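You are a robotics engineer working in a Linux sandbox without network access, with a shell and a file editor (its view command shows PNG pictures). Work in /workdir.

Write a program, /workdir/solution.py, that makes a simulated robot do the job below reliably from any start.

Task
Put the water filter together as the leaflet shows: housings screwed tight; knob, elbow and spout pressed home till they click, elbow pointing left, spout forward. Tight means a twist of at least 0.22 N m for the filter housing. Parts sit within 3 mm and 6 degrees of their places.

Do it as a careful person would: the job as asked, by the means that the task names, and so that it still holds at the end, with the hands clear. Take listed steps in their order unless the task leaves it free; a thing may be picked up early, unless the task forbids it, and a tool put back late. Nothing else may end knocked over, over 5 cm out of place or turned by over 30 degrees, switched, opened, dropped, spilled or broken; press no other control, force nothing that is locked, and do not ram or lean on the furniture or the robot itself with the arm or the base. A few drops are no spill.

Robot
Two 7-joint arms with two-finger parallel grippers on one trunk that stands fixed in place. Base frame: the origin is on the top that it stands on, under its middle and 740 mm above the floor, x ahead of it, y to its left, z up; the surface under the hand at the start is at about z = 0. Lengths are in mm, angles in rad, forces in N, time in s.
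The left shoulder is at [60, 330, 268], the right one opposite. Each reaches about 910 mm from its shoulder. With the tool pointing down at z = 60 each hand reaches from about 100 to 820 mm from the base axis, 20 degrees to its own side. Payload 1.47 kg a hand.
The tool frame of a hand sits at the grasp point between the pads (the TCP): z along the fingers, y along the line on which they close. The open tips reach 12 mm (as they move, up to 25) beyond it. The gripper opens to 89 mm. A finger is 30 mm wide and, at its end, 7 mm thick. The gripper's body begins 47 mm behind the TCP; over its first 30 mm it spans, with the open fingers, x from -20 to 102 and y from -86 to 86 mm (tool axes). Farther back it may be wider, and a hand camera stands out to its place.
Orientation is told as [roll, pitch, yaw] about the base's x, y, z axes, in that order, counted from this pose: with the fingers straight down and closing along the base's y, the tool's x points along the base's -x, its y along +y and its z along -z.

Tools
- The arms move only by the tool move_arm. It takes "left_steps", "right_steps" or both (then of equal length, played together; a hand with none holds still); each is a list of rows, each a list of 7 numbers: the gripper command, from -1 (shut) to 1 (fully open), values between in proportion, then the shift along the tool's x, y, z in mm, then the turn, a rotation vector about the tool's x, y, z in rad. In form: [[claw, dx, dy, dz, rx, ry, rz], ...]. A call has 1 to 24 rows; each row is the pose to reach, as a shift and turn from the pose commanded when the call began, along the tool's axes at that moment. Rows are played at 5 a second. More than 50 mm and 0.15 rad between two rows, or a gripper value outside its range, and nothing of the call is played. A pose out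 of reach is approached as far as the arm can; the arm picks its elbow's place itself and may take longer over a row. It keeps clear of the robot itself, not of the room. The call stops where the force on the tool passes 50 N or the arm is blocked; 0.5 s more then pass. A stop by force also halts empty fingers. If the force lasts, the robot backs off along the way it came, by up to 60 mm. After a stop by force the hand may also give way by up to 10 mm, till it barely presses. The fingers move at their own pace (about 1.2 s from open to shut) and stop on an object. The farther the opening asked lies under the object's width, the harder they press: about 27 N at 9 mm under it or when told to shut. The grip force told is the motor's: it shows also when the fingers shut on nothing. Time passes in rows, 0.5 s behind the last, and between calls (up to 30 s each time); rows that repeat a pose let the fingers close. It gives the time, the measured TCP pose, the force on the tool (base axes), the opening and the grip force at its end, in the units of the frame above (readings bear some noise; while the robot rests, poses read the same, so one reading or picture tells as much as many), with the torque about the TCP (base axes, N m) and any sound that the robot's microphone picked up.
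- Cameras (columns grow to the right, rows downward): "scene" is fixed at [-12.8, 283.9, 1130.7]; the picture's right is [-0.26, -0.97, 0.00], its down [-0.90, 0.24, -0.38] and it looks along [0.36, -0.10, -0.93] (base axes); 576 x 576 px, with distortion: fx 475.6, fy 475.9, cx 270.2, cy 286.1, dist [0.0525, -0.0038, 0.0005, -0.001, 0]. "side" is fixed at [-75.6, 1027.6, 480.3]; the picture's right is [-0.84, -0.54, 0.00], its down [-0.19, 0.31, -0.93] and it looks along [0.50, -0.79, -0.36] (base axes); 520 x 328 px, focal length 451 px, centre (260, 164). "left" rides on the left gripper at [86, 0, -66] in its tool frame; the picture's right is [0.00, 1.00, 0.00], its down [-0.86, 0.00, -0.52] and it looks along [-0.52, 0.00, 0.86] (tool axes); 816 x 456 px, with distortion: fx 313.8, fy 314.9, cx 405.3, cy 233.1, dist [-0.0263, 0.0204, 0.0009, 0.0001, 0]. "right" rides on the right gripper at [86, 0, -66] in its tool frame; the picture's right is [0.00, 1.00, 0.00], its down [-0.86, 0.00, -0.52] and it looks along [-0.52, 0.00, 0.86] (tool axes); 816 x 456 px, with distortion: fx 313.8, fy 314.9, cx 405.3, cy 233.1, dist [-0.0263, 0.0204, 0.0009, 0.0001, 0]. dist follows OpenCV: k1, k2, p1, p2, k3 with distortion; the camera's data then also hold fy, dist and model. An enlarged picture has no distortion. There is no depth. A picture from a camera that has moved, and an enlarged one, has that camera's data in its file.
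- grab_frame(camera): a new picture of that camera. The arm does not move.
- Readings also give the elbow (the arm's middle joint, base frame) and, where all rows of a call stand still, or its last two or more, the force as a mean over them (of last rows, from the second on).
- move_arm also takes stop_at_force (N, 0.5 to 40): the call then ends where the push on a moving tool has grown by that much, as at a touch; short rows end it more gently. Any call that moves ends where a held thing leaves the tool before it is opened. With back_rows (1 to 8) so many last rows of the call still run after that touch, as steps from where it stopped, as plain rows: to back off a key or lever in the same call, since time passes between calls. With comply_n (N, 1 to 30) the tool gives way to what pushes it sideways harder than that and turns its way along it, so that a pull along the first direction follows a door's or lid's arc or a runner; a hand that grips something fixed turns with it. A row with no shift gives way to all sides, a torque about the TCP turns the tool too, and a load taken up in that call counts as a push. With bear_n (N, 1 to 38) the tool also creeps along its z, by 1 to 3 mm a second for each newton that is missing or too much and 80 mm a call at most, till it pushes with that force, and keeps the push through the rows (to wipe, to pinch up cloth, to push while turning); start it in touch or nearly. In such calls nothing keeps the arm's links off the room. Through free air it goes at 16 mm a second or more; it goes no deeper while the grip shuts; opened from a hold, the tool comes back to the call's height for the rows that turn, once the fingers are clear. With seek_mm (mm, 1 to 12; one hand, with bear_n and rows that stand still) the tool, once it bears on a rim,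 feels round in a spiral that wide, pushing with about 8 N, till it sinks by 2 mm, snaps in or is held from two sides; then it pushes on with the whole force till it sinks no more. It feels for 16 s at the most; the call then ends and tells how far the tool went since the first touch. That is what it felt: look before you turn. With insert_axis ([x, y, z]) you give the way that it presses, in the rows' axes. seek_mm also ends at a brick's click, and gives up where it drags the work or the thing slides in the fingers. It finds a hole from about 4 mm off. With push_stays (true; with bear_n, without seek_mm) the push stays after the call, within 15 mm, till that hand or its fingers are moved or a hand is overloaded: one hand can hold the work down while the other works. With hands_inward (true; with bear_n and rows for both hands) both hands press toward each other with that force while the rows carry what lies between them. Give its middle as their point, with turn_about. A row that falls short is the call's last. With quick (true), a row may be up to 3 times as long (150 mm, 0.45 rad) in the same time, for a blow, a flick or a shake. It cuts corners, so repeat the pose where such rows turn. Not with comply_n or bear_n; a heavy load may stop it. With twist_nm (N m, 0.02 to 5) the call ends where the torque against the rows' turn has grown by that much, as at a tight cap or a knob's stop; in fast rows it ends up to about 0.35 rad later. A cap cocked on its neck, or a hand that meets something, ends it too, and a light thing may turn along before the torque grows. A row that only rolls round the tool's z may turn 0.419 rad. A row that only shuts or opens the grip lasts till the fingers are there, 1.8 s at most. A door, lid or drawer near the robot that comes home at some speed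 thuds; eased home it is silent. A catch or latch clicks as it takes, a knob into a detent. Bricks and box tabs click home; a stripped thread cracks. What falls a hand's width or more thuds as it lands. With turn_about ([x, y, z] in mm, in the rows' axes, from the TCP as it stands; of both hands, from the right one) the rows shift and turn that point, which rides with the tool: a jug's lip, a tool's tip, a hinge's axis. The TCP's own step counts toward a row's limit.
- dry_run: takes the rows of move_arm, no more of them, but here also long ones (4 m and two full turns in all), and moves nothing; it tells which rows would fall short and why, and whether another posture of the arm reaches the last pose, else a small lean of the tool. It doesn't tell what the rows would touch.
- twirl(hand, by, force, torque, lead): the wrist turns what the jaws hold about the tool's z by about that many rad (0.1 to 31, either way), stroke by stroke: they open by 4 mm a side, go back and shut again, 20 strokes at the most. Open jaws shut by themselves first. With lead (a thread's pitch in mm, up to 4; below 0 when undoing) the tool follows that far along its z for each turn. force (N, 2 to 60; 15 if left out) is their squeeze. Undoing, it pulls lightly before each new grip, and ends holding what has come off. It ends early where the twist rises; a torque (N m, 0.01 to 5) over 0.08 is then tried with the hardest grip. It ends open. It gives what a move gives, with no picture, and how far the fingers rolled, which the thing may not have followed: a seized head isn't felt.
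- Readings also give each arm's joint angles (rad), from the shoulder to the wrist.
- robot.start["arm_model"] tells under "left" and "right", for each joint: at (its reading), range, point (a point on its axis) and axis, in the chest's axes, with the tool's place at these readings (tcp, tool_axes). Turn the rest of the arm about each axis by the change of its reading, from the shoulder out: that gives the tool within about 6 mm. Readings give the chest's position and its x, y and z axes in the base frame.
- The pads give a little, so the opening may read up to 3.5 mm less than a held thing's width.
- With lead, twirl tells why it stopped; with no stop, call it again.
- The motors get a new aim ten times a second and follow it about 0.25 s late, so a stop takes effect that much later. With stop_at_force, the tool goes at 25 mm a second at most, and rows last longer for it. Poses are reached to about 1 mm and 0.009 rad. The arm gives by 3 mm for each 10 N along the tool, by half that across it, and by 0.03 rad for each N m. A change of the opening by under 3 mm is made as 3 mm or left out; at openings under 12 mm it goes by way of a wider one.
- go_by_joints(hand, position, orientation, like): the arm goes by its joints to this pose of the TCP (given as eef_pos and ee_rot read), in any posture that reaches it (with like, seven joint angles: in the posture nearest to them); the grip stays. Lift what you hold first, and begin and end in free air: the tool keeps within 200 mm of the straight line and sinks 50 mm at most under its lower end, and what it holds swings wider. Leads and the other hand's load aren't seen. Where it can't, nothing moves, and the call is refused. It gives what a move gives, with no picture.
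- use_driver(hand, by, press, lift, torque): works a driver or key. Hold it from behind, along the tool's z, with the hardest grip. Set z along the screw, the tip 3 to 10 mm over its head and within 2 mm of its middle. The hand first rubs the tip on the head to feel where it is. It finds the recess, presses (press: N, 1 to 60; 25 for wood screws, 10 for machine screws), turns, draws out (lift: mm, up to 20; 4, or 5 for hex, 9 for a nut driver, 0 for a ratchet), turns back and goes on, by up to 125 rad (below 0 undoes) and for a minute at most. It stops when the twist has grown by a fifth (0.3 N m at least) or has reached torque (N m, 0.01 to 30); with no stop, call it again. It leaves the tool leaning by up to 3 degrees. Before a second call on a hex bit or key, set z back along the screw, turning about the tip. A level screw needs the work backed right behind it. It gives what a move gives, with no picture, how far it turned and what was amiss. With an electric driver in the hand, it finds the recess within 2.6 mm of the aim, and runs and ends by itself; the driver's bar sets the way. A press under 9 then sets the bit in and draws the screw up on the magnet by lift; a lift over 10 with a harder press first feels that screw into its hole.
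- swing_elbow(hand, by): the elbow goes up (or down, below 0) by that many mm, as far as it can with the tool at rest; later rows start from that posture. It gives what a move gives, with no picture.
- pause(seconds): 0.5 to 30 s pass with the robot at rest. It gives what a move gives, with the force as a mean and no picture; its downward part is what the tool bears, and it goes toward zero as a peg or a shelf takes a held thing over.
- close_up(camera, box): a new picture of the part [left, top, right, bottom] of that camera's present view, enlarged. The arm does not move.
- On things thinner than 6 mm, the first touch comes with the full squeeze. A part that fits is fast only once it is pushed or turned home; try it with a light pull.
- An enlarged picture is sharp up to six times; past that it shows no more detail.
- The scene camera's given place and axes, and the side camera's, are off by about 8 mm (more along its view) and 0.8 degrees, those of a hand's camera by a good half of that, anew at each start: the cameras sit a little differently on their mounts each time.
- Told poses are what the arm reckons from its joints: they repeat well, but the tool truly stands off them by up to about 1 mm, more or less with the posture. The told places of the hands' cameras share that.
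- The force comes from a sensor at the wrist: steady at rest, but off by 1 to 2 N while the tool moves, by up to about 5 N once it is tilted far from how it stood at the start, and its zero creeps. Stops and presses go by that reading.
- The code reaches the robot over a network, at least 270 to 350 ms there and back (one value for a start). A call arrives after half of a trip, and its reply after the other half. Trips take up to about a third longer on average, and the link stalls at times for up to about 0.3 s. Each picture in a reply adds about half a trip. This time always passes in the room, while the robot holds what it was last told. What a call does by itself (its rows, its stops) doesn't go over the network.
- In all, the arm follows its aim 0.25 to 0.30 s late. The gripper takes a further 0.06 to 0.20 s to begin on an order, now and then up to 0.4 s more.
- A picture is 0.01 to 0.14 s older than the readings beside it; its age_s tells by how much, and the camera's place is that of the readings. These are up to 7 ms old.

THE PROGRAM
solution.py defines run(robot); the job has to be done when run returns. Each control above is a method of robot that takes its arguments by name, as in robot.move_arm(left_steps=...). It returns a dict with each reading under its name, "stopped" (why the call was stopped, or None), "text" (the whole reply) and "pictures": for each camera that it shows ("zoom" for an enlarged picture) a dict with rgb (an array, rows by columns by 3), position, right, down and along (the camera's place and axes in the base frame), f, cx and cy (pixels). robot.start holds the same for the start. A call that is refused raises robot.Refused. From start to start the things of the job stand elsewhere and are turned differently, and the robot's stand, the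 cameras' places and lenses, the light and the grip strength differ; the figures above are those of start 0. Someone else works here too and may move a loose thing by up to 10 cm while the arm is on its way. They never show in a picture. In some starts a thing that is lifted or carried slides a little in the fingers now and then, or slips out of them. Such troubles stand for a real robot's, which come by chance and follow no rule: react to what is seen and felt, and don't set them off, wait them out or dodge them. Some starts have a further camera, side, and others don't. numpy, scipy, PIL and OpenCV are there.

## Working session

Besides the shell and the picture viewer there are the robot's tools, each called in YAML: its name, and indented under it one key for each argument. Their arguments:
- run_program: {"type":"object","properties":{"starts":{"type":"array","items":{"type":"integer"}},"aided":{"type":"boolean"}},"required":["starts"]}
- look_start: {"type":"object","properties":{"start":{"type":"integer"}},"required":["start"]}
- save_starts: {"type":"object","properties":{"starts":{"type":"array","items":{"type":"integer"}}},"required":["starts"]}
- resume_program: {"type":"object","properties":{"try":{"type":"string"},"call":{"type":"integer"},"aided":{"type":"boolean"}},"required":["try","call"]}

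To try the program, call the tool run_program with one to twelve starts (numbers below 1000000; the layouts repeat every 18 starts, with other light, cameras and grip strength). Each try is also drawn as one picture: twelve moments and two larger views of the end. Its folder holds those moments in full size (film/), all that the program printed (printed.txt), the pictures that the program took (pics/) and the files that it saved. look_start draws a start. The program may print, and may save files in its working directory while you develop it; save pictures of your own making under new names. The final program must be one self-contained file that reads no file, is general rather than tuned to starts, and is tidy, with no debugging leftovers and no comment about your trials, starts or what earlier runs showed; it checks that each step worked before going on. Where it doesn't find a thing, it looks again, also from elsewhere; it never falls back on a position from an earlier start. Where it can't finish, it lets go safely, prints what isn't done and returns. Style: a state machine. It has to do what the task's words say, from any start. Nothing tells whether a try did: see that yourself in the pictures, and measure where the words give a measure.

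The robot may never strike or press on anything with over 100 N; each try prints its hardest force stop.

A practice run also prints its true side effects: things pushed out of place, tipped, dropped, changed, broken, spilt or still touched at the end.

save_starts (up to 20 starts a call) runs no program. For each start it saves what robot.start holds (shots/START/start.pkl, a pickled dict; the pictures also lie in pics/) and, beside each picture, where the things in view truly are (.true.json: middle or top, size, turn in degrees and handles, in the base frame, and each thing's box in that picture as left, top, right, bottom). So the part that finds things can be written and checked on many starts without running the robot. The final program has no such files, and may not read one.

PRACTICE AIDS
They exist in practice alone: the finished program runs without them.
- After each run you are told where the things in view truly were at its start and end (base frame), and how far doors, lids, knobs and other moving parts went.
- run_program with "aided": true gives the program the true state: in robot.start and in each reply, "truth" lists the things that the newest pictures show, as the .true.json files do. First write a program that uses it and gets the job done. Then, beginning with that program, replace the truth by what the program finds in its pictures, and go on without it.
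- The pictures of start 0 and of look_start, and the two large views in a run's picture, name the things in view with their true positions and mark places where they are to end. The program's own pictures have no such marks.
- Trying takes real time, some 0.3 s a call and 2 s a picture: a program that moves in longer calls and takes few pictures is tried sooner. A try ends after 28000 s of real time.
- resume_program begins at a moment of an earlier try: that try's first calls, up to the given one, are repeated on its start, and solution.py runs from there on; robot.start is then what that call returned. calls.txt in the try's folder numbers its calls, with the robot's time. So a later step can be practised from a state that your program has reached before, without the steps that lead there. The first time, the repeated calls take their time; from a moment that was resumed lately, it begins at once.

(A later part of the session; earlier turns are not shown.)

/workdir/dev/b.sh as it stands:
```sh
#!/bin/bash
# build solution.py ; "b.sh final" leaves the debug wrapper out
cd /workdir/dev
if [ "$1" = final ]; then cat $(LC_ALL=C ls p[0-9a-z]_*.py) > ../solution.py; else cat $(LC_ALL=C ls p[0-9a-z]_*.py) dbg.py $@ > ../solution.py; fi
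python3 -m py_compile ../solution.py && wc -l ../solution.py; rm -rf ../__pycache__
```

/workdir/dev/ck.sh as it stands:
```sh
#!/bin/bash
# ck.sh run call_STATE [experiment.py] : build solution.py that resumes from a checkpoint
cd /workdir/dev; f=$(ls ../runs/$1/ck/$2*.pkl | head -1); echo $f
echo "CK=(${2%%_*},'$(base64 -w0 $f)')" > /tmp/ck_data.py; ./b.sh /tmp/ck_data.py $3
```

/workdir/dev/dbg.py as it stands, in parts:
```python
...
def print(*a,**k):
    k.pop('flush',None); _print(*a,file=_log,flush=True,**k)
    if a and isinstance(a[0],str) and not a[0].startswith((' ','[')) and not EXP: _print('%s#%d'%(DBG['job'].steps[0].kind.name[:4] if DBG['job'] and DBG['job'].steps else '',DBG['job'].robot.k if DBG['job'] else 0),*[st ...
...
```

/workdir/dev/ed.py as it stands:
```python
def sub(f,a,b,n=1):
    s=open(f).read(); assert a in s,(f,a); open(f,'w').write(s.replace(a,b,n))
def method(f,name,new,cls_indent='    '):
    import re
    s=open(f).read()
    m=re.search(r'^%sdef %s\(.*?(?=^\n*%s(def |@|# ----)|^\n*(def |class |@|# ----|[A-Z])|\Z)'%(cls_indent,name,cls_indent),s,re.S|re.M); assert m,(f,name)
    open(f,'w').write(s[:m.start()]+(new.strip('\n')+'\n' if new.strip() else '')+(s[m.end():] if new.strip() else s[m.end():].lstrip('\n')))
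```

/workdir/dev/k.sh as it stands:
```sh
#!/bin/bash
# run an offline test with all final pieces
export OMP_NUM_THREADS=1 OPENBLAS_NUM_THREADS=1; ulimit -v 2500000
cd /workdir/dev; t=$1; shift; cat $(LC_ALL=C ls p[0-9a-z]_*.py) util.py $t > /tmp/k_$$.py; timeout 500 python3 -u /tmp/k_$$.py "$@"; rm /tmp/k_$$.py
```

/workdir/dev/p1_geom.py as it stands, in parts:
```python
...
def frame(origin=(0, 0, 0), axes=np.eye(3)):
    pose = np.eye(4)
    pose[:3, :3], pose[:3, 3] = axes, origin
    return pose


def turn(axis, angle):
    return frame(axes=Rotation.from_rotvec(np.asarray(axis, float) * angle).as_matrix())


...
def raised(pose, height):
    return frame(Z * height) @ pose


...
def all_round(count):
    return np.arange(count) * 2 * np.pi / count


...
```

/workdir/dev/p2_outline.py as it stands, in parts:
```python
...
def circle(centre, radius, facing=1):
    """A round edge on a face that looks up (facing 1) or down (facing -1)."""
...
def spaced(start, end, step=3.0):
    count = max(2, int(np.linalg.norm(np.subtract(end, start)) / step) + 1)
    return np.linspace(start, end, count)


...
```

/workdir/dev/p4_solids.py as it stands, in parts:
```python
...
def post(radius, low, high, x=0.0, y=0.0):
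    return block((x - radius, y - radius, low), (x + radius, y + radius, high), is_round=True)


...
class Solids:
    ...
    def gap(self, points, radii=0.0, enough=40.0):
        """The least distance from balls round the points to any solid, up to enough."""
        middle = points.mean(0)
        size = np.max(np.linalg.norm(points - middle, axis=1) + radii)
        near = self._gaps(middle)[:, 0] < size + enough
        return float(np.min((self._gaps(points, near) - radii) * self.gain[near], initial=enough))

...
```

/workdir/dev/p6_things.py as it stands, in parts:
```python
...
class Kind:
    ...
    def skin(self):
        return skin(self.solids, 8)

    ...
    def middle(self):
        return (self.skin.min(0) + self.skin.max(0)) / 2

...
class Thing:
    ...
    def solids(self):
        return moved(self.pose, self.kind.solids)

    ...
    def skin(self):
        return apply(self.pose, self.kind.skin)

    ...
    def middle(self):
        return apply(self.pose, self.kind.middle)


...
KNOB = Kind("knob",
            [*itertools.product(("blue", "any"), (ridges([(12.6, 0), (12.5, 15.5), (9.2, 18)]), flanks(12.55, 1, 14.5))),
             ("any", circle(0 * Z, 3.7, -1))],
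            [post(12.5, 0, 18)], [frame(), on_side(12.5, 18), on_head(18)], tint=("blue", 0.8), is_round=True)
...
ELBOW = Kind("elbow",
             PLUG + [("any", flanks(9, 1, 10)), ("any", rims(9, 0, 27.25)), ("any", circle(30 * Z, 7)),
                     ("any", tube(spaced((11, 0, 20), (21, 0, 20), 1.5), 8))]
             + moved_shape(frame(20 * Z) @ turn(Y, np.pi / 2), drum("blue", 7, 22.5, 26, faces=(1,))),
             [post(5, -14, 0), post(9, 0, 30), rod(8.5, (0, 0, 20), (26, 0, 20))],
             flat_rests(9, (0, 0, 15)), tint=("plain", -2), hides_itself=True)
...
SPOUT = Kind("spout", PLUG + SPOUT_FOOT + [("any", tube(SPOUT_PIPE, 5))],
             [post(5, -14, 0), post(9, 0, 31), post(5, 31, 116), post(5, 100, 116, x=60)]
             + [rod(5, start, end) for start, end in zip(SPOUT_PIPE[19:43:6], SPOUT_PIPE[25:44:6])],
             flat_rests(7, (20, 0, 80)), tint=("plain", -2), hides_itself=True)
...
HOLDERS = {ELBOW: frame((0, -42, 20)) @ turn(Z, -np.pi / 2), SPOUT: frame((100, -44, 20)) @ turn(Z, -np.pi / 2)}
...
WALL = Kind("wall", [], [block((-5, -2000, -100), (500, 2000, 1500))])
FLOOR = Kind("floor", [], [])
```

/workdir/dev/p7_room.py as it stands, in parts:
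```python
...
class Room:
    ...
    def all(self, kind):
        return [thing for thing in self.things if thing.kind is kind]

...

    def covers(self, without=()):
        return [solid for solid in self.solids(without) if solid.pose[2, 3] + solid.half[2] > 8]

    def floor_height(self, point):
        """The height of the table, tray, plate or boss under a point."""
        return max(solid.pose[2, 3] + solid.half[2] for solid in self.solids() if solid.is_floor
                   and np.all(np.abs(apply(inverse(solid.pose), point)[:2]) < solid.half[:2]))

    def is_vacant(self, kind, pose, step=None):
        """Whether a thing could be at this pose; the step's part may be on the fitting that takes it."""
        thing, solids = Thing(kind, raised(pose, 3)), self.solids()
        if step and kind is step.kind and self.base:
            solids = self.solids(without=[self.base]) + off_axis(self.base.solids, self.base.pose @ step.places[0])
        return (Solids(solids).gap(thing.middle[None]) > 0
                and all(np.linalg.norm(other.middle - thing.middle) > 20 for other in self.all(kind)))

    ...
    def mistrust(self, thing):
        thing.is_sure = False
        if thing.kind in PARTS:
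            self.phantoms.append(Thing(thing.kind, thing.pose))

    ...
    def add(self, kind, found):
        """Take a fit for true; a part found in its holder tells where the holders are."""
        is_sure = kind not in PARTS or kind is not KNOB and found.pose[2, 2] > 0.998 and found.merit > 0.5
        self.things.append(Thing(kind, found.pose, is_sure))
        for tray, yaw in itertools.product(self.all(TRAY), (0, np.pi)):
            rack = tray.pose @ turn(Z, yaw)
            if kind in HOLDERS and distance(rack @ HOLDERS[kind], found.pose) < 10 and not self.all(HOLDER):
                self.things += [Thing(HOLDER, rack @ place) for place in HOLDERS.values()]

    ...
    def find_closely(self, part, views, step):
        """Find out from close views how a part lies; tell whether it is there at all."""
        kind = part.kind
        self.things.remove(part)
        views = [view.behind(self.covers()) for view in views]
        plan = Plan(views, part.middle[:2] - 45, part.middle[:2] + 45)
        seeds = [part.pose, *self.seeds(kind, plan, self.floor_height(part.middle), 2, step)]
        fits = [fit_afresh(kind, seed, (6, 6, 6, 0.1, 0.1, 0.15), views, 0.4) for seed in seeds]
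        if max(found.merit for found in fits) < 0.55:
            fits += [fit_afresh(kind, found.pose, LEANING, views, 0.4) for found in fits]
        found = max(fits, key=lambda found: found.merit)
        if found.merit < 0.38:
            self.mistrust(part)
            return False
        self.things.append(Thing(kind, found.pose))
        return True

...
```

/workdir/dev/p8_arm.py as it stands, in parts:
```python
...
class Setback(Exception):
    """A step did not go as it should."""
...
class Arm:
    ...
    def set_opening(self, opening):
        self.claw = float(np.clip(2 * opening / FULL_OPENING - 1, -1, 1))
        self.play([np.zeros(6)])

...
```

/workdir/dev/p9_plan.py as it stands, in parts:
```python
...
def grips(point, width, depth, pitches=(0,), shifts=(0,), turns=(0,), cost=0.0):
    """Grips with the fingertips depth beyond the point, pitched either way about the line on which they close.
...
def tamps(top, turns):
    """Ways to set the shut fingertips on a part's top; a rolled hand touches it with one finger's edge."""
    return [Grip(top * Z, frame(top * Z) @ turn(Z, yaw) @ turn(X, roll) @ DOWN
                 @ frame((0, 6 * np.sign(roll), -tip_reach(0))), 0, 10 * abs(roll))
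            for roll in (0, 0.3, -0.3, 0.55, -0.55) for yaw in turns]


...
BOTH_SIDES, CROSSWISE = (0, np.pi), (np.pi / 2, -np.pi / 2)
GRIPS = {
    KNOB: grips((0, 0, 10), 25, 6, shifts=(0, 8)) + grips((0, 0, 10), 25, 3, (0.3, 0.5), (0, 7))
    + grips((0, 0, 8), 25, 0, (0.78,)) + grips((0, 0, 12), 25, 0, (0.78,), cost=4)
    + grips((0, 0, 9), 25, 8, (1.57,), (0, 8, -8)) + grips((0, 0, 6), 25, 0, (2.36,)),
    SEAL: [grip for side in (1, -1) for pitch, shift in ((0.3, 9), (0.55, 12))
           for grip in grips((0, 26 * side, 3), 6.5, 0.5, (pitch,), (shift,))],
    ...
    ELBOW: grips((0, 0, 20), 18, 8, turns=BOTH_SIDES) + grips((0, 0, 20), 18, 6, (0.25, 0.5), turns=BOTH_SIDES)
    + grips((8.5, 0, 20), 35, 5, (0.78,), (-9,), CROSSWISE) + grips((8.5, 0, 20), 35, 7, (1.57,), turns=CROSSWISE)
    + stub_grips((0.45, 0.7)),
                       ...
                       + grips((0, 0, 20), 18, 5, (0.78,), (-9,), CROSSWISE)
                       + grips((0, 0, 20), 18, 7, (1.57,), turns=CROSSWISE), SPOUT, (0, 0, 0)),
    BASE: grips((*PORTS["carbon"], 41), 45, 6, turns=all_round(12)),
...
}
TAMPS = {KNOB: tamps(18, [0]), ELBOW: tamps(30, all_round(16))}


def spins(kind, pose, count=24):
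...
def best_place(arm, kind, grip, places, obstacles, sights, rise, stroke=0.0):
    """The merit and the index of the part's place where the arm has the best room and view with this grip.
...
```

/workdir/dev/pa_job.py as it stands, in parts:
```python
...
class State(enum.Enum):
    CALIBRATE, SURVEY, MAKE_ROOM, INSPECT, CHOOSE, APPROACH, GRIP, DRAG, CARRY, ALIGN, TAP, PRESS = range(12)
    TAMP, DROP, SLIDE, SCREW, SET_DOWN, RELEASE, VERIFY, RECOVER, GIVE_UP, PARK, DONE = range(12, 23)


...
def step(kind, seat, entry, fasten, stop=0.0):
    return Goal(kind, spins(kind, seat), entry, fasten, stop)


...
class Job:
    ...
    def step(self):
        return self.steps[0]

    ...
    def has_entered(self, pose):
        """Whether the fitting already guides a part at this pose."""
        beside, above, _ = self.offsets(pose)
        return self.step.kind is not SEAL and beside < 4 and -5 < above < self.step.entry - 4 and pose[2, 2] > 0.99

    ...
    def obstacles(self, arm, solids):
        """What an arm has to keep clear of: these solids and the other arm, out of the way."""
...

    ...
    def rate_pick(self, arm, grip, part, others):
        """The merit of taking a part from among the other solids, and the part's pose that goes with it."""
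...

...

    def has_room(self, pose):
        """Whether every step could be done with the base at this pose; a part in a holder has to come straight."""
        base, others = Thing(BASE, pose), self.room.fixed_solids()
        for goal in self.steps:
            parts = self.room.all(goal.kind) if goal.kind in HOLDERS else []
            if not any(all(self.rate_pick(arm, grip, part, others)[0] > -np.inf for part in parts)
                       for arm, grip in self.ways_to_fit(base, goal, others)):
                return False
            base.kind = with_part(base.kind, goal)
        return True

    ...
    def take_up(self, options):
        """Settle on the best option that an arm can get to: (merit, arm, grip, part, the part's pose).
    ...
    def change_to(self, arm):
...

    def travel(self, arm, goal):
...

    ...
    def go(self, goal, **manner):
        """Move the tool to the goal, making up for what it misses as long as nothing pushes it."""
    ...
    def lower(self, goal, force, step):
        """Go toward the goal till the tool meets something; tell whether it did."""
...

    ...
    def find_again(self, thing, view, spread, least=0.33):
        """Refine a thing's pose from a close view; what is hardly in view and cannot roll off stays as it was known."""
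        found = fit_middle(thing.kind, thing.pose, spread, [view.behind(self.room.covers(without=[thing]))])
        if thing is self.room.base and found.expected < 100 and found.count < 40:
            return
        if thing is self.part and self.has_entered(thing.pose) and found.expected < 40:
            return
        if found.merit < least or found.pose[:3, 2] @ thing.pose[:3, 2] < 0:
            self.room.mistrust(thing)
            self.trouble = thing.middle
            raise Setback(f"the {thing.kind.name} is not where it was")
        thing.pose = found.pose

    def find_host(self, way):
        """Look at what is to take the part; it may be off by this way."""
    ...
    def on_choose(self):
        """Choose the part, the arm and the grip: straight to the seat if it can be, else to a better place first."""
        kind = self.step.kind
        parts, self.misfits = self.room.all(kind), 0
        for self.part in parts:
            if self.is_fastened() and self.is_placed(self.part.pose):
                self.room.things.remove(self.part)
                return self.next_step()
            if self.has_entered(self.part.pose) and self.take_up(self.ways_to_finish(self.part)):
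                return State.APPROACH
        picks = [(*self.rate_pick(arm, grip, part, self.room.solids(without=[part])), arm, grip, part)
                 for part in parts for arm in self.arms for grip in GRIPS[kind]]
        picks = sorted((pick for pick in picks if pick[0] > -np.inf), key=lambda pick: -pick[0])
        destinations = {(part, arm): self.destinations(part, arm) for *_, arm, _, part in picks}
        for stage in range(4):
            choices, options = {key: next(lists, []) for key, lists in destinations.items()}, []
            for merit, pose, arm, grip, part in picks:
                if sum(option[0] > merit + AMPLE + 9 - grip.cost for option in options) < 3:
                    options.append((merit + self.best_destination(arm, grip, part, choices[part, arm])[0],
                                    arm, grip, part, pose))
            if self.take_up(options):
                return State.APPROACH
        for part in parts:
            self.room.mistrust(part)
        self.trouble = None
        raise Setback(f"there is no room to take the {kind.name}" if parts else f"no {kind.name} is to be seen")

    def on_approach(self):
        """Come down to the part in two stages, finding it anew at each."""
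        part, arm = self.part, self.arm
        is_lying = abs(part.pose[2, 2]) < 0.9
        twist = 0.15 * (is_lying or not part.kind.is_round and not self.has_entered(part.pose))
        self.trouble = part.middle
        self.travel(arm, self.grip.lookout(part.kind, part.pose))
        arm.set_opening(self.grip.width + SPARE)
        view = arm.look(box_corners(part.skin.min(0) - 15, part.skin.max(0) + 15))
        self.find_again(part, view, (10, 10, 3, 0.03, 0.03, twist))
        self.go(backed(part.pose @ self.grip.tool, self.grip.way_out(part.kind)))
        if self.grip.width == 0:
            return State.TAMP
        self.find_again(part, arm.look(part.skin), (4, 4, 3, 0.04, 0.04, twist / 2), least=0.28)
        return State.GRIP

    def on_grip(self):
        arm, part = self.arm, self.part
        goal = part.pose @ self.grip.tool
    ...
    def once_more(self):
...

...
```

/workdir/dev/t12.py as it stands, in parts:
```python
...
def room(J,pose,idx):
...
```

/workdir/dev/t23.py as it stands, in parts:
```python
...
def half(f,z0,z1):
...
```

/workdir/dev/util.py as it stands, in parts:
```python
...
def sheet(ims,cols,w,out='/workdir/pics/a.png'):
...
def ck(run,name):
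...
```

```bash
cd /workdir/dev; cat > /tmp/e.py <<'E'
from ed import *
sub('p9_plan.py','''                       + grips((0, 0, 20), 18, 7, (1.57,), turns=CROSSWISE), SPOUT, (0, 0, 0)),''',
'''                       + grips((0, 0, 20), 18, 6, (1.57,), turns=CROSSWISE)
                       + grips((0, 0, 52), 10, 4, (0.78,), (-9,), CROSSWISE, cost=6)
                       + grips((0, 0, 52), 10, 4, (1.57,), turns=CROSSWISE, cost=6)
                       + grips((0, 0, 80), 10, 4, (1.57,), turns=CROSSWISE, cost=10), SPOUT, (0, 0, 0)),''')
sub('p9_plan.py','grips((8.5, 0, 20), 35, 7, (1.57,), turns=CROSSWISE)','grips((8.5, 0, 20), 35, 5, (1.57,), turns=CROSSWISE)')
sub('p9_plan.py','''TAMPS = {KNOB: tamps(18, [0]), ELBOW: tamps(30, all_round(16))}
''','''TAMPS = {KNOB: tamps(18, [0]), ELBOW: tamps(30, all_round(16))}
NUDGES = tamps(0, [0]) + grips((0, 0, 0), 0, 0, (0.3, 0.6), (12,))
''')
sub('p6_things.py','''FLOOR = Kind("floor", [], [])
''','''FLOOR = Kind("floor", [], [])
SPOT = Kind("spot", [], [post(4, -4, 0)], is_round=True)
''')
sub('pa_job.py','''    CALIBRATE, SURVEY, MAKE_ROOM, INSPECT, CHOOSE, APPROACH, GRIP, DRAG, CARRY, ALIGN, TAP, PRESS = range(12)
    TAMP, DROP, SLIDE, SCREW, SET_DOWN, RELEASE, VERIFY, RECOVER, GIVE_UP, PARK, DONE = range(12, 23)
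''','''    CALIBRATE, SURVEY, MAKE_ROOM, INSPECT, CHOOSE, APPROACH, GRIP, DRAG, CARRY, ALIGN, TAP, PRESS = range(12)
    TAMP, DROP, SLIDE, SCREW, SET_DOWN, RELEASE, VERIFY, RECOVER, GIVE_UP, PARK, DONE, NUDGE = range(12, 24)
''')
sub('pa_job.py','''    def has_room(self, pose):
''','''    def ways_to_nudge(self, part):
        """The arms, tool poses and shifts for sliding a low part to where it can be taken; the best first."""
        points, others = part.skin, self.room.solids(without=[part])
        if np.ptp(points[:, 2]) > 65 or self.has_entered(part.pose) or part.kind in HOLDERS and part.pose[2, 2] > 0.9:
            return
        top = min(points[points[:, 2] > points[:, 2].max() - 1.5], key=lambda point: np.linalg.norm(point - part.middle))
        covers = Solids([replace(solid, is_floor=False) for solid in others if solid.pose[2, 3] + solid.half[2] > points[:, 2].min() + 5])
        least = min(covers.gap(points), 2) - 1.5
        shifts = [way * turn(Z, yaw)[:3, 0] for way in (25, 45, 70) for yaw in all_round(16)]
        shifts = [shift for shift in shifts if all(covers.gap(points + step) > least for step in spaced(0 * X, shift, 8))]
        for shift in sorted(shifts, key=lambda shift: 0.2 * np.linalg.norm(shift) - covers.gap(points + shift)):
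            freed = Thing(part.kind, frame(shift) @ part.pose)
            if any(self.rate_pick(arm, grip, freed, others)[0] > -np.inf for arm in self.arms for grip in GRIPS[part.kind]):
                options = [(*self.rate_pick(arm, grip, Thing(SPOT, frame(top)), others), arm, grip)
                           for arm in self.arms for grip in NUDGES]
                for merit, pose, arm, grip in sorted(options, key=lambda option: -option[0]):
                    if merit > -np.inf and best_place(arm, SPOT, grip, [frame(shift) @ pose], self.obstacles(arm, others),
                                                      lambda _: top[None], 110)[0] > -np.inf:
                        yield arm, grip, pose @ grip.tool, shift

    def has_room(self, pose):
''')
sub('pa_job.py','''            if self.take_up(options):
                return State.APPROACH
        for part in parts:
            self.room.mistrust(part)
        self.trouble = None
        raise Setback(f"there is no room to take the {kind.name}" if parts else f"no {kind.name} is to be seen")
''','''            if self.take_up(options):
                return State.APPROACH
        return State.NUDGE

    def on_nudge(self):
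        """Slide a part that is hemmed in, under the shut fingertips, to where the hand has room to take it."""
        kind, self.trouble = self.step.kind, None
        parts = self.room.all(kind)
        for part in parts:
            self.room.mistrust(part)
        for part in parts:
            for arm, self.grip, tool, shift in self.ways_to_nudge(part):
                self.change_to(arm)
                self.part = None
                self.travel(arm, raised(tool, 110))
                arm.set_opening(0)
                self.lower(raised(tool, 12), 5, 12)
                if not self.lower(raised(tool, -7), 3, 1.5):
                    raise Setback(f"the {kind.name} is not where it was")
                self.lower(frame(shift) @ arm.aim, 10, 3)
                part.pose = frame((arm.pose - tool)[:3, 3] * (1, 1, 0)) @ part.pose
                self.go(raised(arm.aim, 90))
                return self.once_more()
        raise Setback(f"there is no room to take the {kind.name}" if parts else f"no {kind.name} is to be seen")
''')
E
python3 /tmp/e.py 2>&1 || (cp /tmp/e.py e_tmp.py; python3 e_tmp.py; rm e_tmp.py)
cat > t47.py <<'E'
for a in sys.argv[1:]:
    job=ck(('032_start' if a[:3]=='190' else '027_start')+a.split(':')[0],a.split(':')[1]+'_CHOOSE'); job.failures.clear(); job.park=lambda a:None
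    t=time.time(); st=job.on_choose(); print(a,st,'%.0fs'%(time.time()-t))
    if st is State.APPROACH: print('   ',job.arm.name,GRIPS[job.part.kind].index(job.grip),job.grip.point,job.grip.cost)
    for part in job.room.all(job.step.kind):
        t=time.time(); w=next(job.ways_to_nudge(part),None)
        print('   ',part.kind.name,part.middle.round(),w and (w[0].name,NUDGES.index(w[1]),w[2][:3,3].round(),w[3].round()),'%.0fs'%(time.time()-t))
E
./k.sh t47.py 108:346 159:294 40:203 61:487 190:1137 190:1037
```

```text
Traceback (most recent call last):
  File "/tmp/e.py", line 1, in <module>
    from ed import *
ModuleNotFoundError: No module named 'ed'
108:346 State.NUDGE 0s
    elbow [ 320. -229.   15.] None 0s
159:294 State.NUDGE 0s
    housing [ 510. -366.   60.] None 0s
    housing [ 528. -407.   28.] ('right', 5, array([ 528., -407.,   82.]), array([ 65., -27.,   0.])) 1s
    housing [ 715. -594.   28.] ('right', 4, array([ 703., -593.,   80.]), array([-65.,  27.,   0.])) 0s
40:203 State.NUDGE 1s
    knob [ 213. -432.   14.] ('right', 4, array([ 218., -437.,   47.]), array([ 10., -23.,   0.])) 1s
61:487 State.APPROACH 3s
    right 16 [ 8.5  0.  20. ] 15.700000000000001
    elbow [ 356. -108.    9.] ('right', 0, array([ 340., -101.,   45.]), array([-23.,  10.,   0.])) 1s
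190:1137 State.APPROACH 1s
    right 18 [ 0.  0. 52.] 21.700000000000003
    spout [ 279. -566.   11.] ('right', 6, array([ 239., -585.,   48.]), array([-42., -17.,   0.])) 2s
190:1037 State.NUDGE 0s
    spout [ 281. -565.    6.] None 2s
```

```bash
cd /workdir/dev; cat > t48.py <<'E'
ims=[]
for a in sys.argv[1:]:
    job=ck(('032_start' if a[:3]=='190' else '027_start')+a.split(':')[0],a.split(':')[1]+'_CHOOSE'); job.failures.clear()
    part=job.room.all(job.step.kind)[0]; im=np.full((500,500,3),255,np.uint8); c=part.middle
    for t in job.room.things:
        if t.kind in (WALL,): continue
        for p in sorted(skin(t.solids,3).tolist(),key=lambda p:p[2]):
            if p[2]>6: cv2.circle(im,(int(250-(p[1]-c[1])*2),int(250-(p[0]-c[0])*2)),1,(0,0,255) if t is part else (int(min(255,p[2]*2)),120,0),-1)
    ims.append(im)
    points, others = part.skin, job.room.solids(without=[part])
    covers = Solids([replace(solid, is_floor=False) for solid in others if solid.pose[2, 3] + solid.half[2] > points[:, 2].min() + 5])
    least = min(covers.gap(points), 2) - 1.5
    print(a,least,points[:,2].min(),[(w,round(y,1),round(covers.gap(points+w*turn(Z,y)[:3,0]))) for w in (25,45,70) for y in all_round(16) if all(covers.gap(points + step) > least for step in spaced(0 * X, w*turn(Z,y)[:3,0], 8))])
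sheet(ims,3,500)
E
./k.sh t48.py 108:346 190:1037 190:1137
```

```text
108:346 -0.8288525743136006 6.224731004685548 [(25, np.float64(2.4), 7), (25, np.float64(5.5), 2), (45, np.float64(2.4), 15), (70, np.float64(2.4), 29)]
190:1037 -3.261576344481934 -2.6123700356915656 [(25, np.float64(0.8), -2), (25, np.float64(1.2), -2), (25, np.float64(1.6), -2), (25, np.float64(2.0), -2), (25, np.float64(2.4), -2), (25, np.float64(2.7), -2), (25, np.float64(3.1), -2), (25, np.float64(3.5), -2), (25, np.float64(3.9), -2), (25, np.float64(4.3), -2), (45, np.float64(0.8), -2), (45, np.float64(1.2), -2), (45, np.float64(1.6), -2), (45, np.float64(2.0), -2), (45, np.float64(2.4), -2), (45, np.float64(2.7), -2), (45, np.float64(3.1), -2), (45, np.float64(3.5), -2), (45, np.float64(3.9), -2), (45, np.float64(4.3), -2), (70, np.float64(0.8), -2), (70, np.float64(1.2), -2), (70, np.float64(1.6), -2), (70, np.float64(2.0), -2), (70, np.float64(2.4), -2), (70, np.float64(2.7), -2), (70, np.float64(3.1), -2), (70, np.float64(3.5), -2), (70, np.float64(3.9), -2), (70, np.float64(4.3), -2)]
190:1137 -0.22549068401350425 2.9051160335129893 [(25, np.float64(2.4), 4), (25, np.float64(2.7), 13), (25, np.float64(3.1), 23), (25, np.float64(3.5), 18), (25, np.float64(3.9), 10), (25, np.float64(4.3), 0), (45, np.float64(2.7), 6), (45, np.float64(3.1), 24), (45, np.float64(3.5), 32), (45, np.float64(3.9), 20), (45, np.float64(4.3), 3), (70, np.float64(3.1), 26), (70, np.float64(3.5), 33), (70, np.float64(3.9), 13), (70, np.float64(4.3), 0)]
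```

View /workdir/pics/a.png

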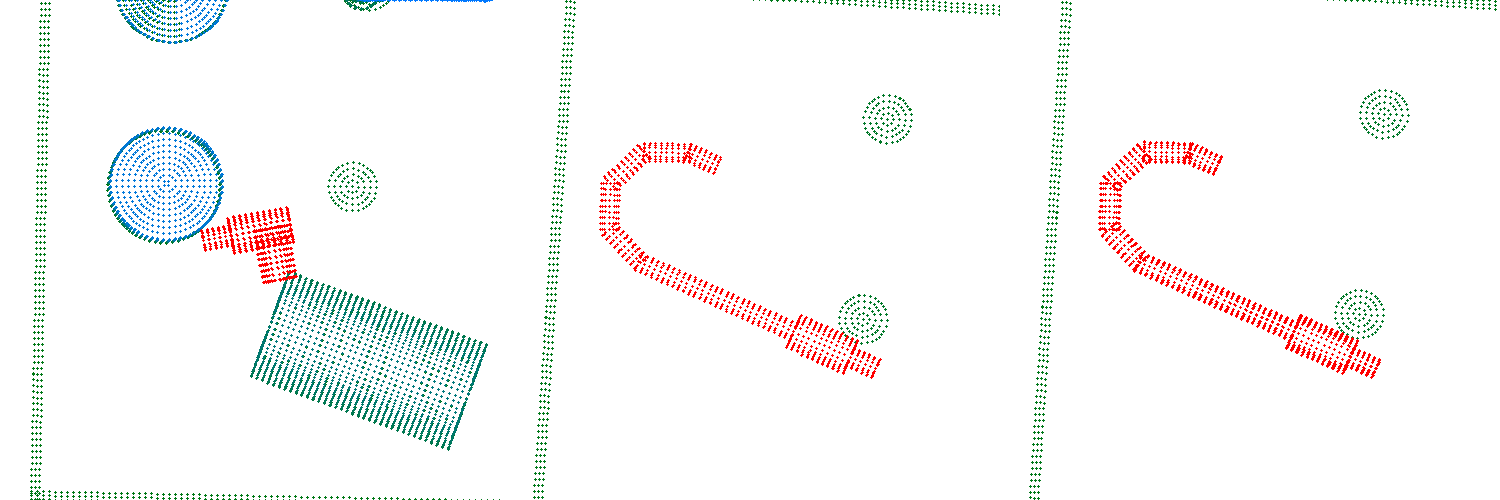

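```bash
cd /workdir/dev; cat > e_tmp.py <<'E'
from ed import *
method('pa_job.py','ways_to_nudge','''
    def ways_to_nudge(self, part):
        """The arms, grips, tool poses and shifts for sliding a low part into the open; the best first."""
        points, others = part.skin, self.room.solids(without=[part])
        if np.ptp(points[:, 2]) > 65 or self.has_entered(part.pose) or part.kind in HOLDERS and part.pose[2, 2] > 0.9:
            return
        top = min(points[points[:, 2] > points[:, 2].max() - 1.5], key=lambda point: np.linalg.norm(point - part.middle))
        options = [(*self.rate_pick(arm, grip, Thing(SPOT, frame(top)), others), arm, grip)
                   for arm in self.arms for grip in NUDGES]
        options = sorted((option for option in options if option[0] > -np.inf), key=lambda option: -option[0])
        walls = Solids([replace(solid, is_floor=False)
                        for solid in self.room.covers([part], self.room.floor_height(part.middle))])
        least = min(walls.gap(points), 2) - 1.5
        shifts = [way * turn(Z, yaw)[:3, 0] for way in (25, 45, 70) for yaw in all_round(16)]
        for shift in sorted(shifts, key=lambda shift: 0.2 * np.linalg.norm(shift) - walls.gap(points + shift)):
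            if all(walls.gap(points + step) > least for step in spaced(0 * X, shift, 8)):
                for _, pose, arm, grip in options:
                    if best_place(arm, SPOT, grip, [frame(shift) @ pose], self.obstacles(arm, others),
                                  lambda _: top[None], 110)[0] > -np.inf:
                        yield arm, grip, pose @ grip.tool, shift
''')
sub('p7_room.py','''    def covers(self, without=()):
        return [solid for solid in self.solids(without) if solid.pose[2, 3] + solid.half[2] > 8]
''','''    def covers(self, without=(), floor=4):
        """The solids that stand up from a floor."""
        return [solid for solid in self.solids(without) if solid.pose[2, 3] + solid.half[2] > floor + 4]
''')
sub('p7_room.py','''    def is_vacant(self, kind, pose, step=None):''','''    def on_floor(self, kind, pose):
        """A fitted pose, but for a lying part that seems to have sunk into its floor."""
        thing = Thing(kind, pose)
        depth = self.floor_height(thing.middle) - thing.skin[:, 2].min()
        return raised(pose, depth) if abs(pose[2, 2]) < 0.5 and 0 < depth < 10 else pose

    def is_vacant(self, kind, pose, step=None):''')
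sub('p7_room.py','self.things.append(Thing(kind, found.pose, is_sure))','self.things.append(Thing(kind, self.on_floor(kind, found.pose), is_sure))')
sub('p7_room.py','''        self.things.append(Thing(kind, found.pose))
        return True''','''        self.things.append(Thing(kind, self.on_floor(kind, found.pose)))
        return True''')
sub('pa_job.py','''        thing.pose = found.pose

    def find_host''','''        thing.pose = self.room.on_floor(thing.kind, found.pose)

    def find_host''')
E
python3 e_tmp.py; sed -i 's/^    t=time.time(); st=job.on_choose()/    for q in job.room.all(job.step.kind): q.pose=job.room.on_floor(q.kind,q.pose)\n&/' t47.py; ./k.sh t47.py 108:346 159:294 40:203 61:487 190:1137 190:1037; ./k.sh t26.py 029_start190 029_start181 029_start184 | cut -c1-600
```

```text
108:346 State.NUDGE 0s
    elbow [ 320. -229.   15.] ('left', 4, array([ 318., -226.,   48.]), array([-49.,  49.,   0.])) 1s
159:294 State.NUDGE 0s
    housing [ 510. -366.   61.] ('right', 0, array([ 509., -363.,  113.]), array([23., 10.,  0.])) 1s
    housing [ 528. -407.   28.] ('right', 5, array([ 528., -407.,   82.]), array([ 65., -27.,   0.])) 0s
    housing [ 715. -594.   28.] ('right', 4, array([ 703., -593.,   80.]), array([-65.,  27.,   0.])) 0s
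40:203 State.NUDGE 1s
    knob [ 213. -432.   14.] ('right', 4, array([ 218., -437.,   47.]), array([ 10., -23.,   0.])) 1s
61:487 State.APPROACH 2s
    right 16 [ 8.5  0.  20. ] 15.700000000000001
    elbow [ 356. -108.    9.] ('right', 0, array([ 340., -101.,   45.]), array([-23.,  10.,   0.])) 1s
190:1137 State.APPROACH 1s
    right 15 [ 0.  0. 52.] 16.5
    spout [ 279. -566.   13.] ('right', 6, array([ 239., -585.,   50.]), array([-42., -17.,   0.])) 2s
190:1037 State.APPROACH 1s
    right 18 [ 0.  0. 52.] 21.700000000000003
    spout [ 281. -565.   13.] ('right', 6, array([ 243., -583.,   49.]), array([-42., -17.,   0.])) 2s
== 029_start190 knob r c0 29/34; seal r c6 31/31; seal r c6 30/33; seal r c6 30/33; sedi r c3 33/32; carb r c0 33/31; mine r c0 34/33; hous r c3 33/31; hous r c0 17/13; hous r c3 32/33; hous r c0 25/26; hous r c8 27/31; hous r c0 26/28; elbo r c0 23/34; REST [ 247. -625.   21.] 1.0; elbo r c6 20/14; spou r c0 33/22; 43s
== 029_start181 knob r c3 15/34; seal r c6 31/32; seal r c6 31/33; seal r c6 26/32; sedi r c3 34/32; carb r c0 32/32; mine r c0 34/33; hous r c3 34/32; hous r c0 24/24; hous r c0 32/27; hous r c3 21/32; hous r c0 26/28; elbo r c0 23/34; REST [ 248. -675.   21.] 1.0; elbo r c6 15/27; spou r c0 33/22; 39s
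== 029_start184 Traceback (most recent call last):
  File "/tmp/k_11362.py", line 2371, in <module>
    m,_=J.rate_pick(J.arm,J.grip,J.part,J.room.solids(without=[J.part])); d='%s %s c%.0f %.0f/'%(J.part.kind.name[:4],J.arm.name[0],J.grip.cost,m+J.grip.cost)
        ~~~~~~~~~~~^^^^^^^^^^^^^^^^^^^^^^^^^^^^^^^^^^^^^^^^^^^^^^^^^^^^^
  File "/tmp/k_11362.py", line 1566, in rate_pick
    merit, index = best_place(arm, part.kind, grip, places, self.obstacles(arm, others), lambda _: sights, 110)
                   ~~~~~~~~~~^^^^^^^^^^^^^^^^^^^^^^^^^^^^^^^^^^^^^^^^^^^^^^^^^^^^^^^^^^^^^^^^^^^^^^^^^^^^^^^^^^
  File "/tmp/k_11362.py", line 1365, in best_place
    tools = np.reshape(places, (-1, 4, 4)) @ grip.tool
                                             ^^^^^^^^^
AttributeError: 'NoneType' object has no attribute 'tool'
```

```bash
cd /workdir/dev; grep -v '^     #' ../runs/029_start184/log.txt | head -50 | cut -c1-170
```

```text
[0 t0 cpu0] CALIBRATE left knob
     fit 1 fit_mount m0.84 n445 moved [ 1.5 -3.8  9.1] [-0.4 -0.2  0.2] -> [ 88.   -3.8 -57.7] [-31.3   0.4  90.2]
     fit 2 fit_mount m0.82 n435 moved [ 2.4 -2.   1. ] [ 0.4 -0.1  0.1] -> [ 88.9  -2.  -65.8] [-31.2  -0.4  90.1]
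[34 t54 cpu1] SURVEY left knob
     survey 1 12 views
     found wall [738.   0.   0.] [0. 0. 0.] True 
     found base [431.2 -61.3  -1. ] [  -0.     0.  -127.7] True T [431. -62.  31.] y-127.0 t0 d[ 0.2  0.7 -1. ]
     found tray [346.2 279.1  -0.6] [ 0.   0.  10.4] True T [347. 277.   6.] y-80.0 t0 d[-0.8  2.1 -0.6]
     found tray [ 339.6 -382.     0.1] [-0. -0. -0.] True T [ 340. -380.   10.] y-90.0 t0 d[-0.4 -2.  -3.9]
     found seal [437.1 349.1   9.7] [-0.3 -0.2  0. ] True T [435. 349.  15.] y10.0 t0 d[ 2.1  0.1 -2.8]
     found seal [336.4 330.5   8.7] [-0.2 -0.1 -0. ] True T [337. 331.  15.] y10.0 t0 d[-0.6 -0.4 -3.8]
     found seal [237.8 312.8   8.6] [-0.3 -0.3  0. ] True T [239. 312.  15.] y10.0 t0 d[-1.2  0.9 -3.9]
     found housing [ 269.4 -409.6   29.8] [ -1.4  89.6 135.5] False T [ 232. -373.   32.] y-133.0 t90 d[-0.9 -0.7 -1.8]
     found housing [ 440.5 -323.8    1. ] [ 0.7 -0.2  0. ] True T [ 440. -325.   57.] y0.0 t0 d[ 0.3  0.6 -3.5]
     found housing [ 340.  -325.     1.5] [ 0.2 -0.5  0. ] True T [ 340. -325.   57.] y0.0 t0 d[-0.4 -0.2 -3. ]
     found sediment cartridge [454.2 240.7   2. ] [-0.1  1.8 -0. ] True T [455. 241.  47.] y10.0 t0 d[ 0.6 -0.2 -2. ]
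     found mineral cartridge [356.1 222.7   1.3] [-0.2  1.   0. ] True T [357. 223.  47.] y10.0 t0 d[-0.2 -0.1 -2.7]
     found knob [ 211.9 -434.     3.5] [-0. -0.  0.] False T [ 213. -432.   13.] y-166.0 t0 d[-1.1 -2.  -0.5]
     found carbon cartridge [268.6 229.3   1.2] [-0.2  0.6 -0. ] True T [269. 229.  47.] y-8.0 t0 d[ 0.   0.5 -2.8]
     found spout [ 440.9 -420.7   21. ] [  0.2   0.9 -89.5] True T [ 440. -451.   88.] y0.0 t2 d[0.9 1.  0.4]
     found holder [ 339.6 -424.    20.1] [  0.  -0. -90.] True 
     found holder [ 439.6 -426.    20.1] [  0.  -0. -90.] True 
     found elbow [ 340.9 -420.4   17.2] [ -0.1  -0.1 -92.3] True T [ 340. -428.   28.] y90.0 t0 d[ 0.6 -1.1 -2.7]
[74 t114 cpu39] MAKE_ROOM left knob
[74 t114 cpu41] INSPECT left knob
     closely 3 knob True [ 211.9 -434.     3.5] [-0. -0.  0.] -> [ 212.7 -432.4    5.8] [-0.1 -0.2 -0. ] true [ 213. -432.   13.] y-166.0 t0 d[-0.3 -0.4  1.8]
[85 t167 cpu44] CHOOSE right knob
choose: there is no room to take the knob
[85 t167 cpu48] RECOVER right knob
[86 t174 cpu48] SURVEY right knob
     survey 2 3 views
     found housing [ 269.6 -409.5   34. ] [ -2.4  89.8 134.2] False T [ 232. -373.   32.] y-133.0 t90 d[-0.5 -0.4  2.3]
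     found housing [ 358.2 -375.1    4.9] [-0.1  0.4  0. ] True T [ 360. -375.   57.] y-2.0 t0 d[-1.5 -0.   0.4]
     found housing [ 438.1 -325.2    6. ] [0.3 0.3 0. ] True T [ 440. -325.   57.] y0.0 t0 d[-1.5 -0.5  1.5]
     found knob [ 212.6 -432.2    6.9] [-0.2 -0.3  0. ] False T [ 213. -432.   13.] y-166.0 t0 d[-0.4 -0.2  2.9]
     found spout [ 438.7 -420.4   20.7] [  0.2   1.6 -89.3] True T [ 440. -451.   88.] y0.0 t2 d[-1.2  0.5 -0.3]
     found elbow [ 338.7 -419.7   20.8] [  0.2  -0.1 -89.5] True T [ 340. -429.   28.] y90.0 t0 d[-1.3  0.6  0.9]
[99 t201 cpu54] MAKE_ROOM right knob
[99 t201 cpu56] INSPECT right knob
     closely 4 knob True [ 212.6 -432.2    6.9] [-0.2 -0.3  0. ] -> [ 212.7 -432.2    5.8] [ 0.7 -0.3  0. ] true [ 213. -432.   13.] y-166.0 t0 d[-0.4 -0.3  1.8]
[112 t238 cpu59] CHOOSE right knob
     chose right knob [ 212.7 -432.2    5.8] [-0.3 -0.7 90. ] grip cost 11.8 rise 25.0
[112 t238 cpu60] APPROACH right knob
     fit 5 find_again m0.76 n72 moved [ 0.2  0.7 -1.3] [-0.   0.1  0. ] -> [ 212.8 -431.5   13.4] [-0.2 -0.6 90. ]
        true [ 213. -432.   13.] y-166.0 t0 d[-0.2  0.5  0.4]
     fit 6 find_again m0.60 n56 moved [-0.4  0.7 -0.2] [-0.4  0.1 -0. ] -> [ 212.4 -430.9   13.2] [-0.1 -0.2 90. ]
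        true [ 213. -432.   13.] y-166.0 t0 d[-0.6  1.1  0.2]
[121 t253 cpu60] GRIP right knob
[126 t261 cpu60] CARRY right knob
     to base [368.  -66.2  35. ] [  0.   -0.  -22.7]
```

```bash
cd /workdir/dev; echo "DBG['t_end']=1600" > x6.py; ./ck.sh 029_start190 671_ALIGN x6.py
```

```text
../runs/029_start190/ck/671_ALIGN.pkl
2398 ../solution.py
```

resume_program:
  try: "029_start190"
  call: 671

```text
start 190: the program ran to its end; ended at 1360 s after 100 calls; force stops 0; side effects: none; picture: runs/033_start190/film.png
truly, at the start (base frame, mm): water filter base middle [338.0, -270.0, 31.0], turned 38.0 degrees; rubber seal middle [163.0, 107.0, 15.0], turned -5.0 degrees; sediment cartridge middle [352.0, -20.0, 47.0], turned -5.0 degrees; rubber seal middle [262.0, 98.0, 15.0], turned -5.0 degrees; carbon cartridge middle [174.0, 24.0, 47.0], turned 14.0 degrees; rubber seal middle [362.0, 89.0, 15.0], turned -5.0 degrees; mineral cartridge middle [252.0, -11.0, 47.0], turned -5.0 degrees; filter housing middle [165.0, -510.0, 32.0], turned -107.0 degrees; filter housing middle [254.0, -527.0, 57.0], turned -4.0 degrees; filter housing middle [354.0, -533.0, 57.0], turned -4.0 degrees; filter spout middle [345.0, -659.0, 88.0], turned -4.0 degrees; inlet elbow middle [247.0, -630.0, 28.0], turned 86.0 degrees; flow knob middle [50.0, -615.0, 9.0], turned 60.0 degrees; water filter leaflet middle [543.0, 159.0, 133.0], turned -90.0 degrees; cartridge tray middle [257.0, 44.0, 6.0], turned -95.0 degrees; checked napkin middle [30.0, -919.0, 17.0], its own corners [[-23.0, -916.0, 25.0], [39.0, -1007.0, 3.0], [6.0, -961.0, 32.0], [-30.0, -808.0, 3.0]], 19% lying open
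truly, at the end (base frame, mm): water filter base middle [337.0, -270.0, 31.0], turned 38.0 degrees; rubber seal middle [395.0, -208.0, 34.0], turned 10.0 degrees; sediment cartridge middle [261.0, -311.0, 89.0], turned 33.0 degrees; rubber seal middle [329.0, -259.0, 35.0], turned 38.0 degrees; carbon cartridge middle [328.0, -259.0, 89.0], turned 67.0 degrees; rubber seal middle [261.0, -311.0, 34.0], turned 161.0 degrees; mineral cartridge middle [395.0, -207.0, 89.0], turned -27.0 degrees; filter housing middle [395.0, -207.0, 89.0], turned 92.0 degrees; filter housing middle [261.0, -311.0, 89.0], turned 37.0 degrees; filter housing middle [328.0, -259.0, 89.0], turned 12.0 degrees; filter spout middle [461.0, -191.0, 117.0], turned 38.0 degrees; inlet elbow middle [205.0, -354.0, 56.0], turned 35.0 degrees; flow knob middle [399.0, -282.0, 45.0], turned 30.0 degrees; housing tray middle [250.0, -581.0, 10.0], turned -94.0 degrees; checked napkin middle [30.0, -919.0, 17.0], its own corners [[-23.0, -916.0, 25.0], [39.0, -1007.0, 3.0], [6.0, -961.0, 32.0], [-30.0, -808.0, 3.0]], 19% lying open
```

```bash
cd /workdir/dev; grep -n 'spout' ../runs/033_start190/log.txt | head -1; sed -n '/GRIP right spout/,$p' ../runs/033_start190/log.txt | cut -c1-190
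```

```text
33:[728 t1291 cpu5] INSPECT right spout
[735 t1304 cpu6] GRIP right spout
     #737 move_arm {'stop_at_force': 6} at [ 347.6 -630.3  137.5] op 23.9 F[-0.4  0.5  0.2] T[-0.06, -0.08, 0.0]  
[740 t1314 cpu6] CARRY right spout
     to base [ 442.2 -168.6   47.8] [ -0.2   0.1 -51.7]
[741 t1317 cpu6] ALIGN right spout
     fit 14 find_again m0.61 n244 moved [ 1.1  0.4 -0.1] [ 0.3 -0.1 -0.1] -> [ 336.4 -270.3   -0.1] [ 0.1 -0.3 38.2]
     fit 15 fit_held m0.58 n69 moved [ 0.2 -0.4 -0. ] [-0.  -0.3 -0. ] -> [ 442.6 -168.8  221.8] [ -0.2  -0.1 -51.8]
     fit 16 fit_held m0.73 n143 moved [ 0.  0. -0.] [ 0.1  0.1 -0. ] -> [ 442.6 -168.8  221.8] [ -0.2   0.  -51.8]
[747 t1322 cpu6] TAP right spout
     #748 move_arm {'stop_at_force': 6} at [ 450.2 -169.9  198.2] op 9.9 F[-0.2  0.4 -0.4] T[-0.02, -0.05, 0.0]   tip [ 5.3  6.3 17.7]
     #749 move_arm {'stop_at_force': 3} at [ 451.1 -169.5  179.5] op 9.9 F[-0.2  0.4  0.6] T[-0.03, -0.05, 0.0] stopped in row 16 (right hand): the force on the tool changed by as mu  tip [ 
     fit 17 fit_held m0.67 n132 moved [-0. -0.  0.] [-0.1 -0.1  0. ] -> [ 462.8 -153.1  171.9] [  0.    0.1 -51.8]
     fit 18 sight_socket m0.69 n40 moved [ 0.4  0.1 -0. ] [-0.  0. -0.] -> [ 443.7 -168.3    0.6] [ 0.1 -0.3 38.2]
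     #755 move_arm {'stop_at_force': 3} at [ 443.9 -169.   171.3] op 9.9 F[-0.3  0.2 -0.2] T[-0.02, -0.08, 0.01]   tip [ 0.6 -0.2 -8.2]
     fit 19 fit_held m0.63 n70 moved [-0.  -0.1  0. ] [0.5 0.6 0. ] -> [ 444.2 -169.5  159.7] [ -0.1   1.  -51.8]
     fit 20 fit_held m0.69 n136 moved [ 0.2  0.2 -0. ] [-0.6 -0.5  0. ] -> [ 444.4 -169.3  159.7] [ -0.1   0.2 -51.8]
[759 t1340 cpu7] PRESS right spout
     #760 move_arm {'stop_at_force': 7} at [ 443.6 -168.9  169.4] op 9.9 F[ 0.3 -0.3  0. ] T[-0.09, -0.09, 0.0]   tip [  0.9  -0.6 -10.1]
     #761 move_arm {'stop_at_force': 17} at [ 443.2 -167.9  164.2] op 9.9 F[-1.5  2.2 -1.8] T[0.07, -0.22, -0.04] stopped in row 11 (right hand): the force on the tool changed by as mu ['sna
[762 t1346 cpu7] RELEASE right spout
[765 t1350 cpu7] VERIFY right spout
     fit 21 find_again m0.58 n236 moved [-0.4  0.5  0.1] [ 0.3 -0.1 -0.3] -> [ 336.4 -269.6    0.1] [ 0.1 -0.3 37.9]
     fit 22 on_verify m0.63 n93 moved [-0.   0.6 -0.1] [-0.5 -0.2  0.2] -> [ 460.9 -190.5  116.4] [  0.1  -0.4 -51.9]
[769 t1354 cpu7] PARK right 
     rss 168
```

```bash
cd /workdir/dev; ./b.sh; cp p*.py dbg.py bak3/
```

```text
2396 ../solution.py
```

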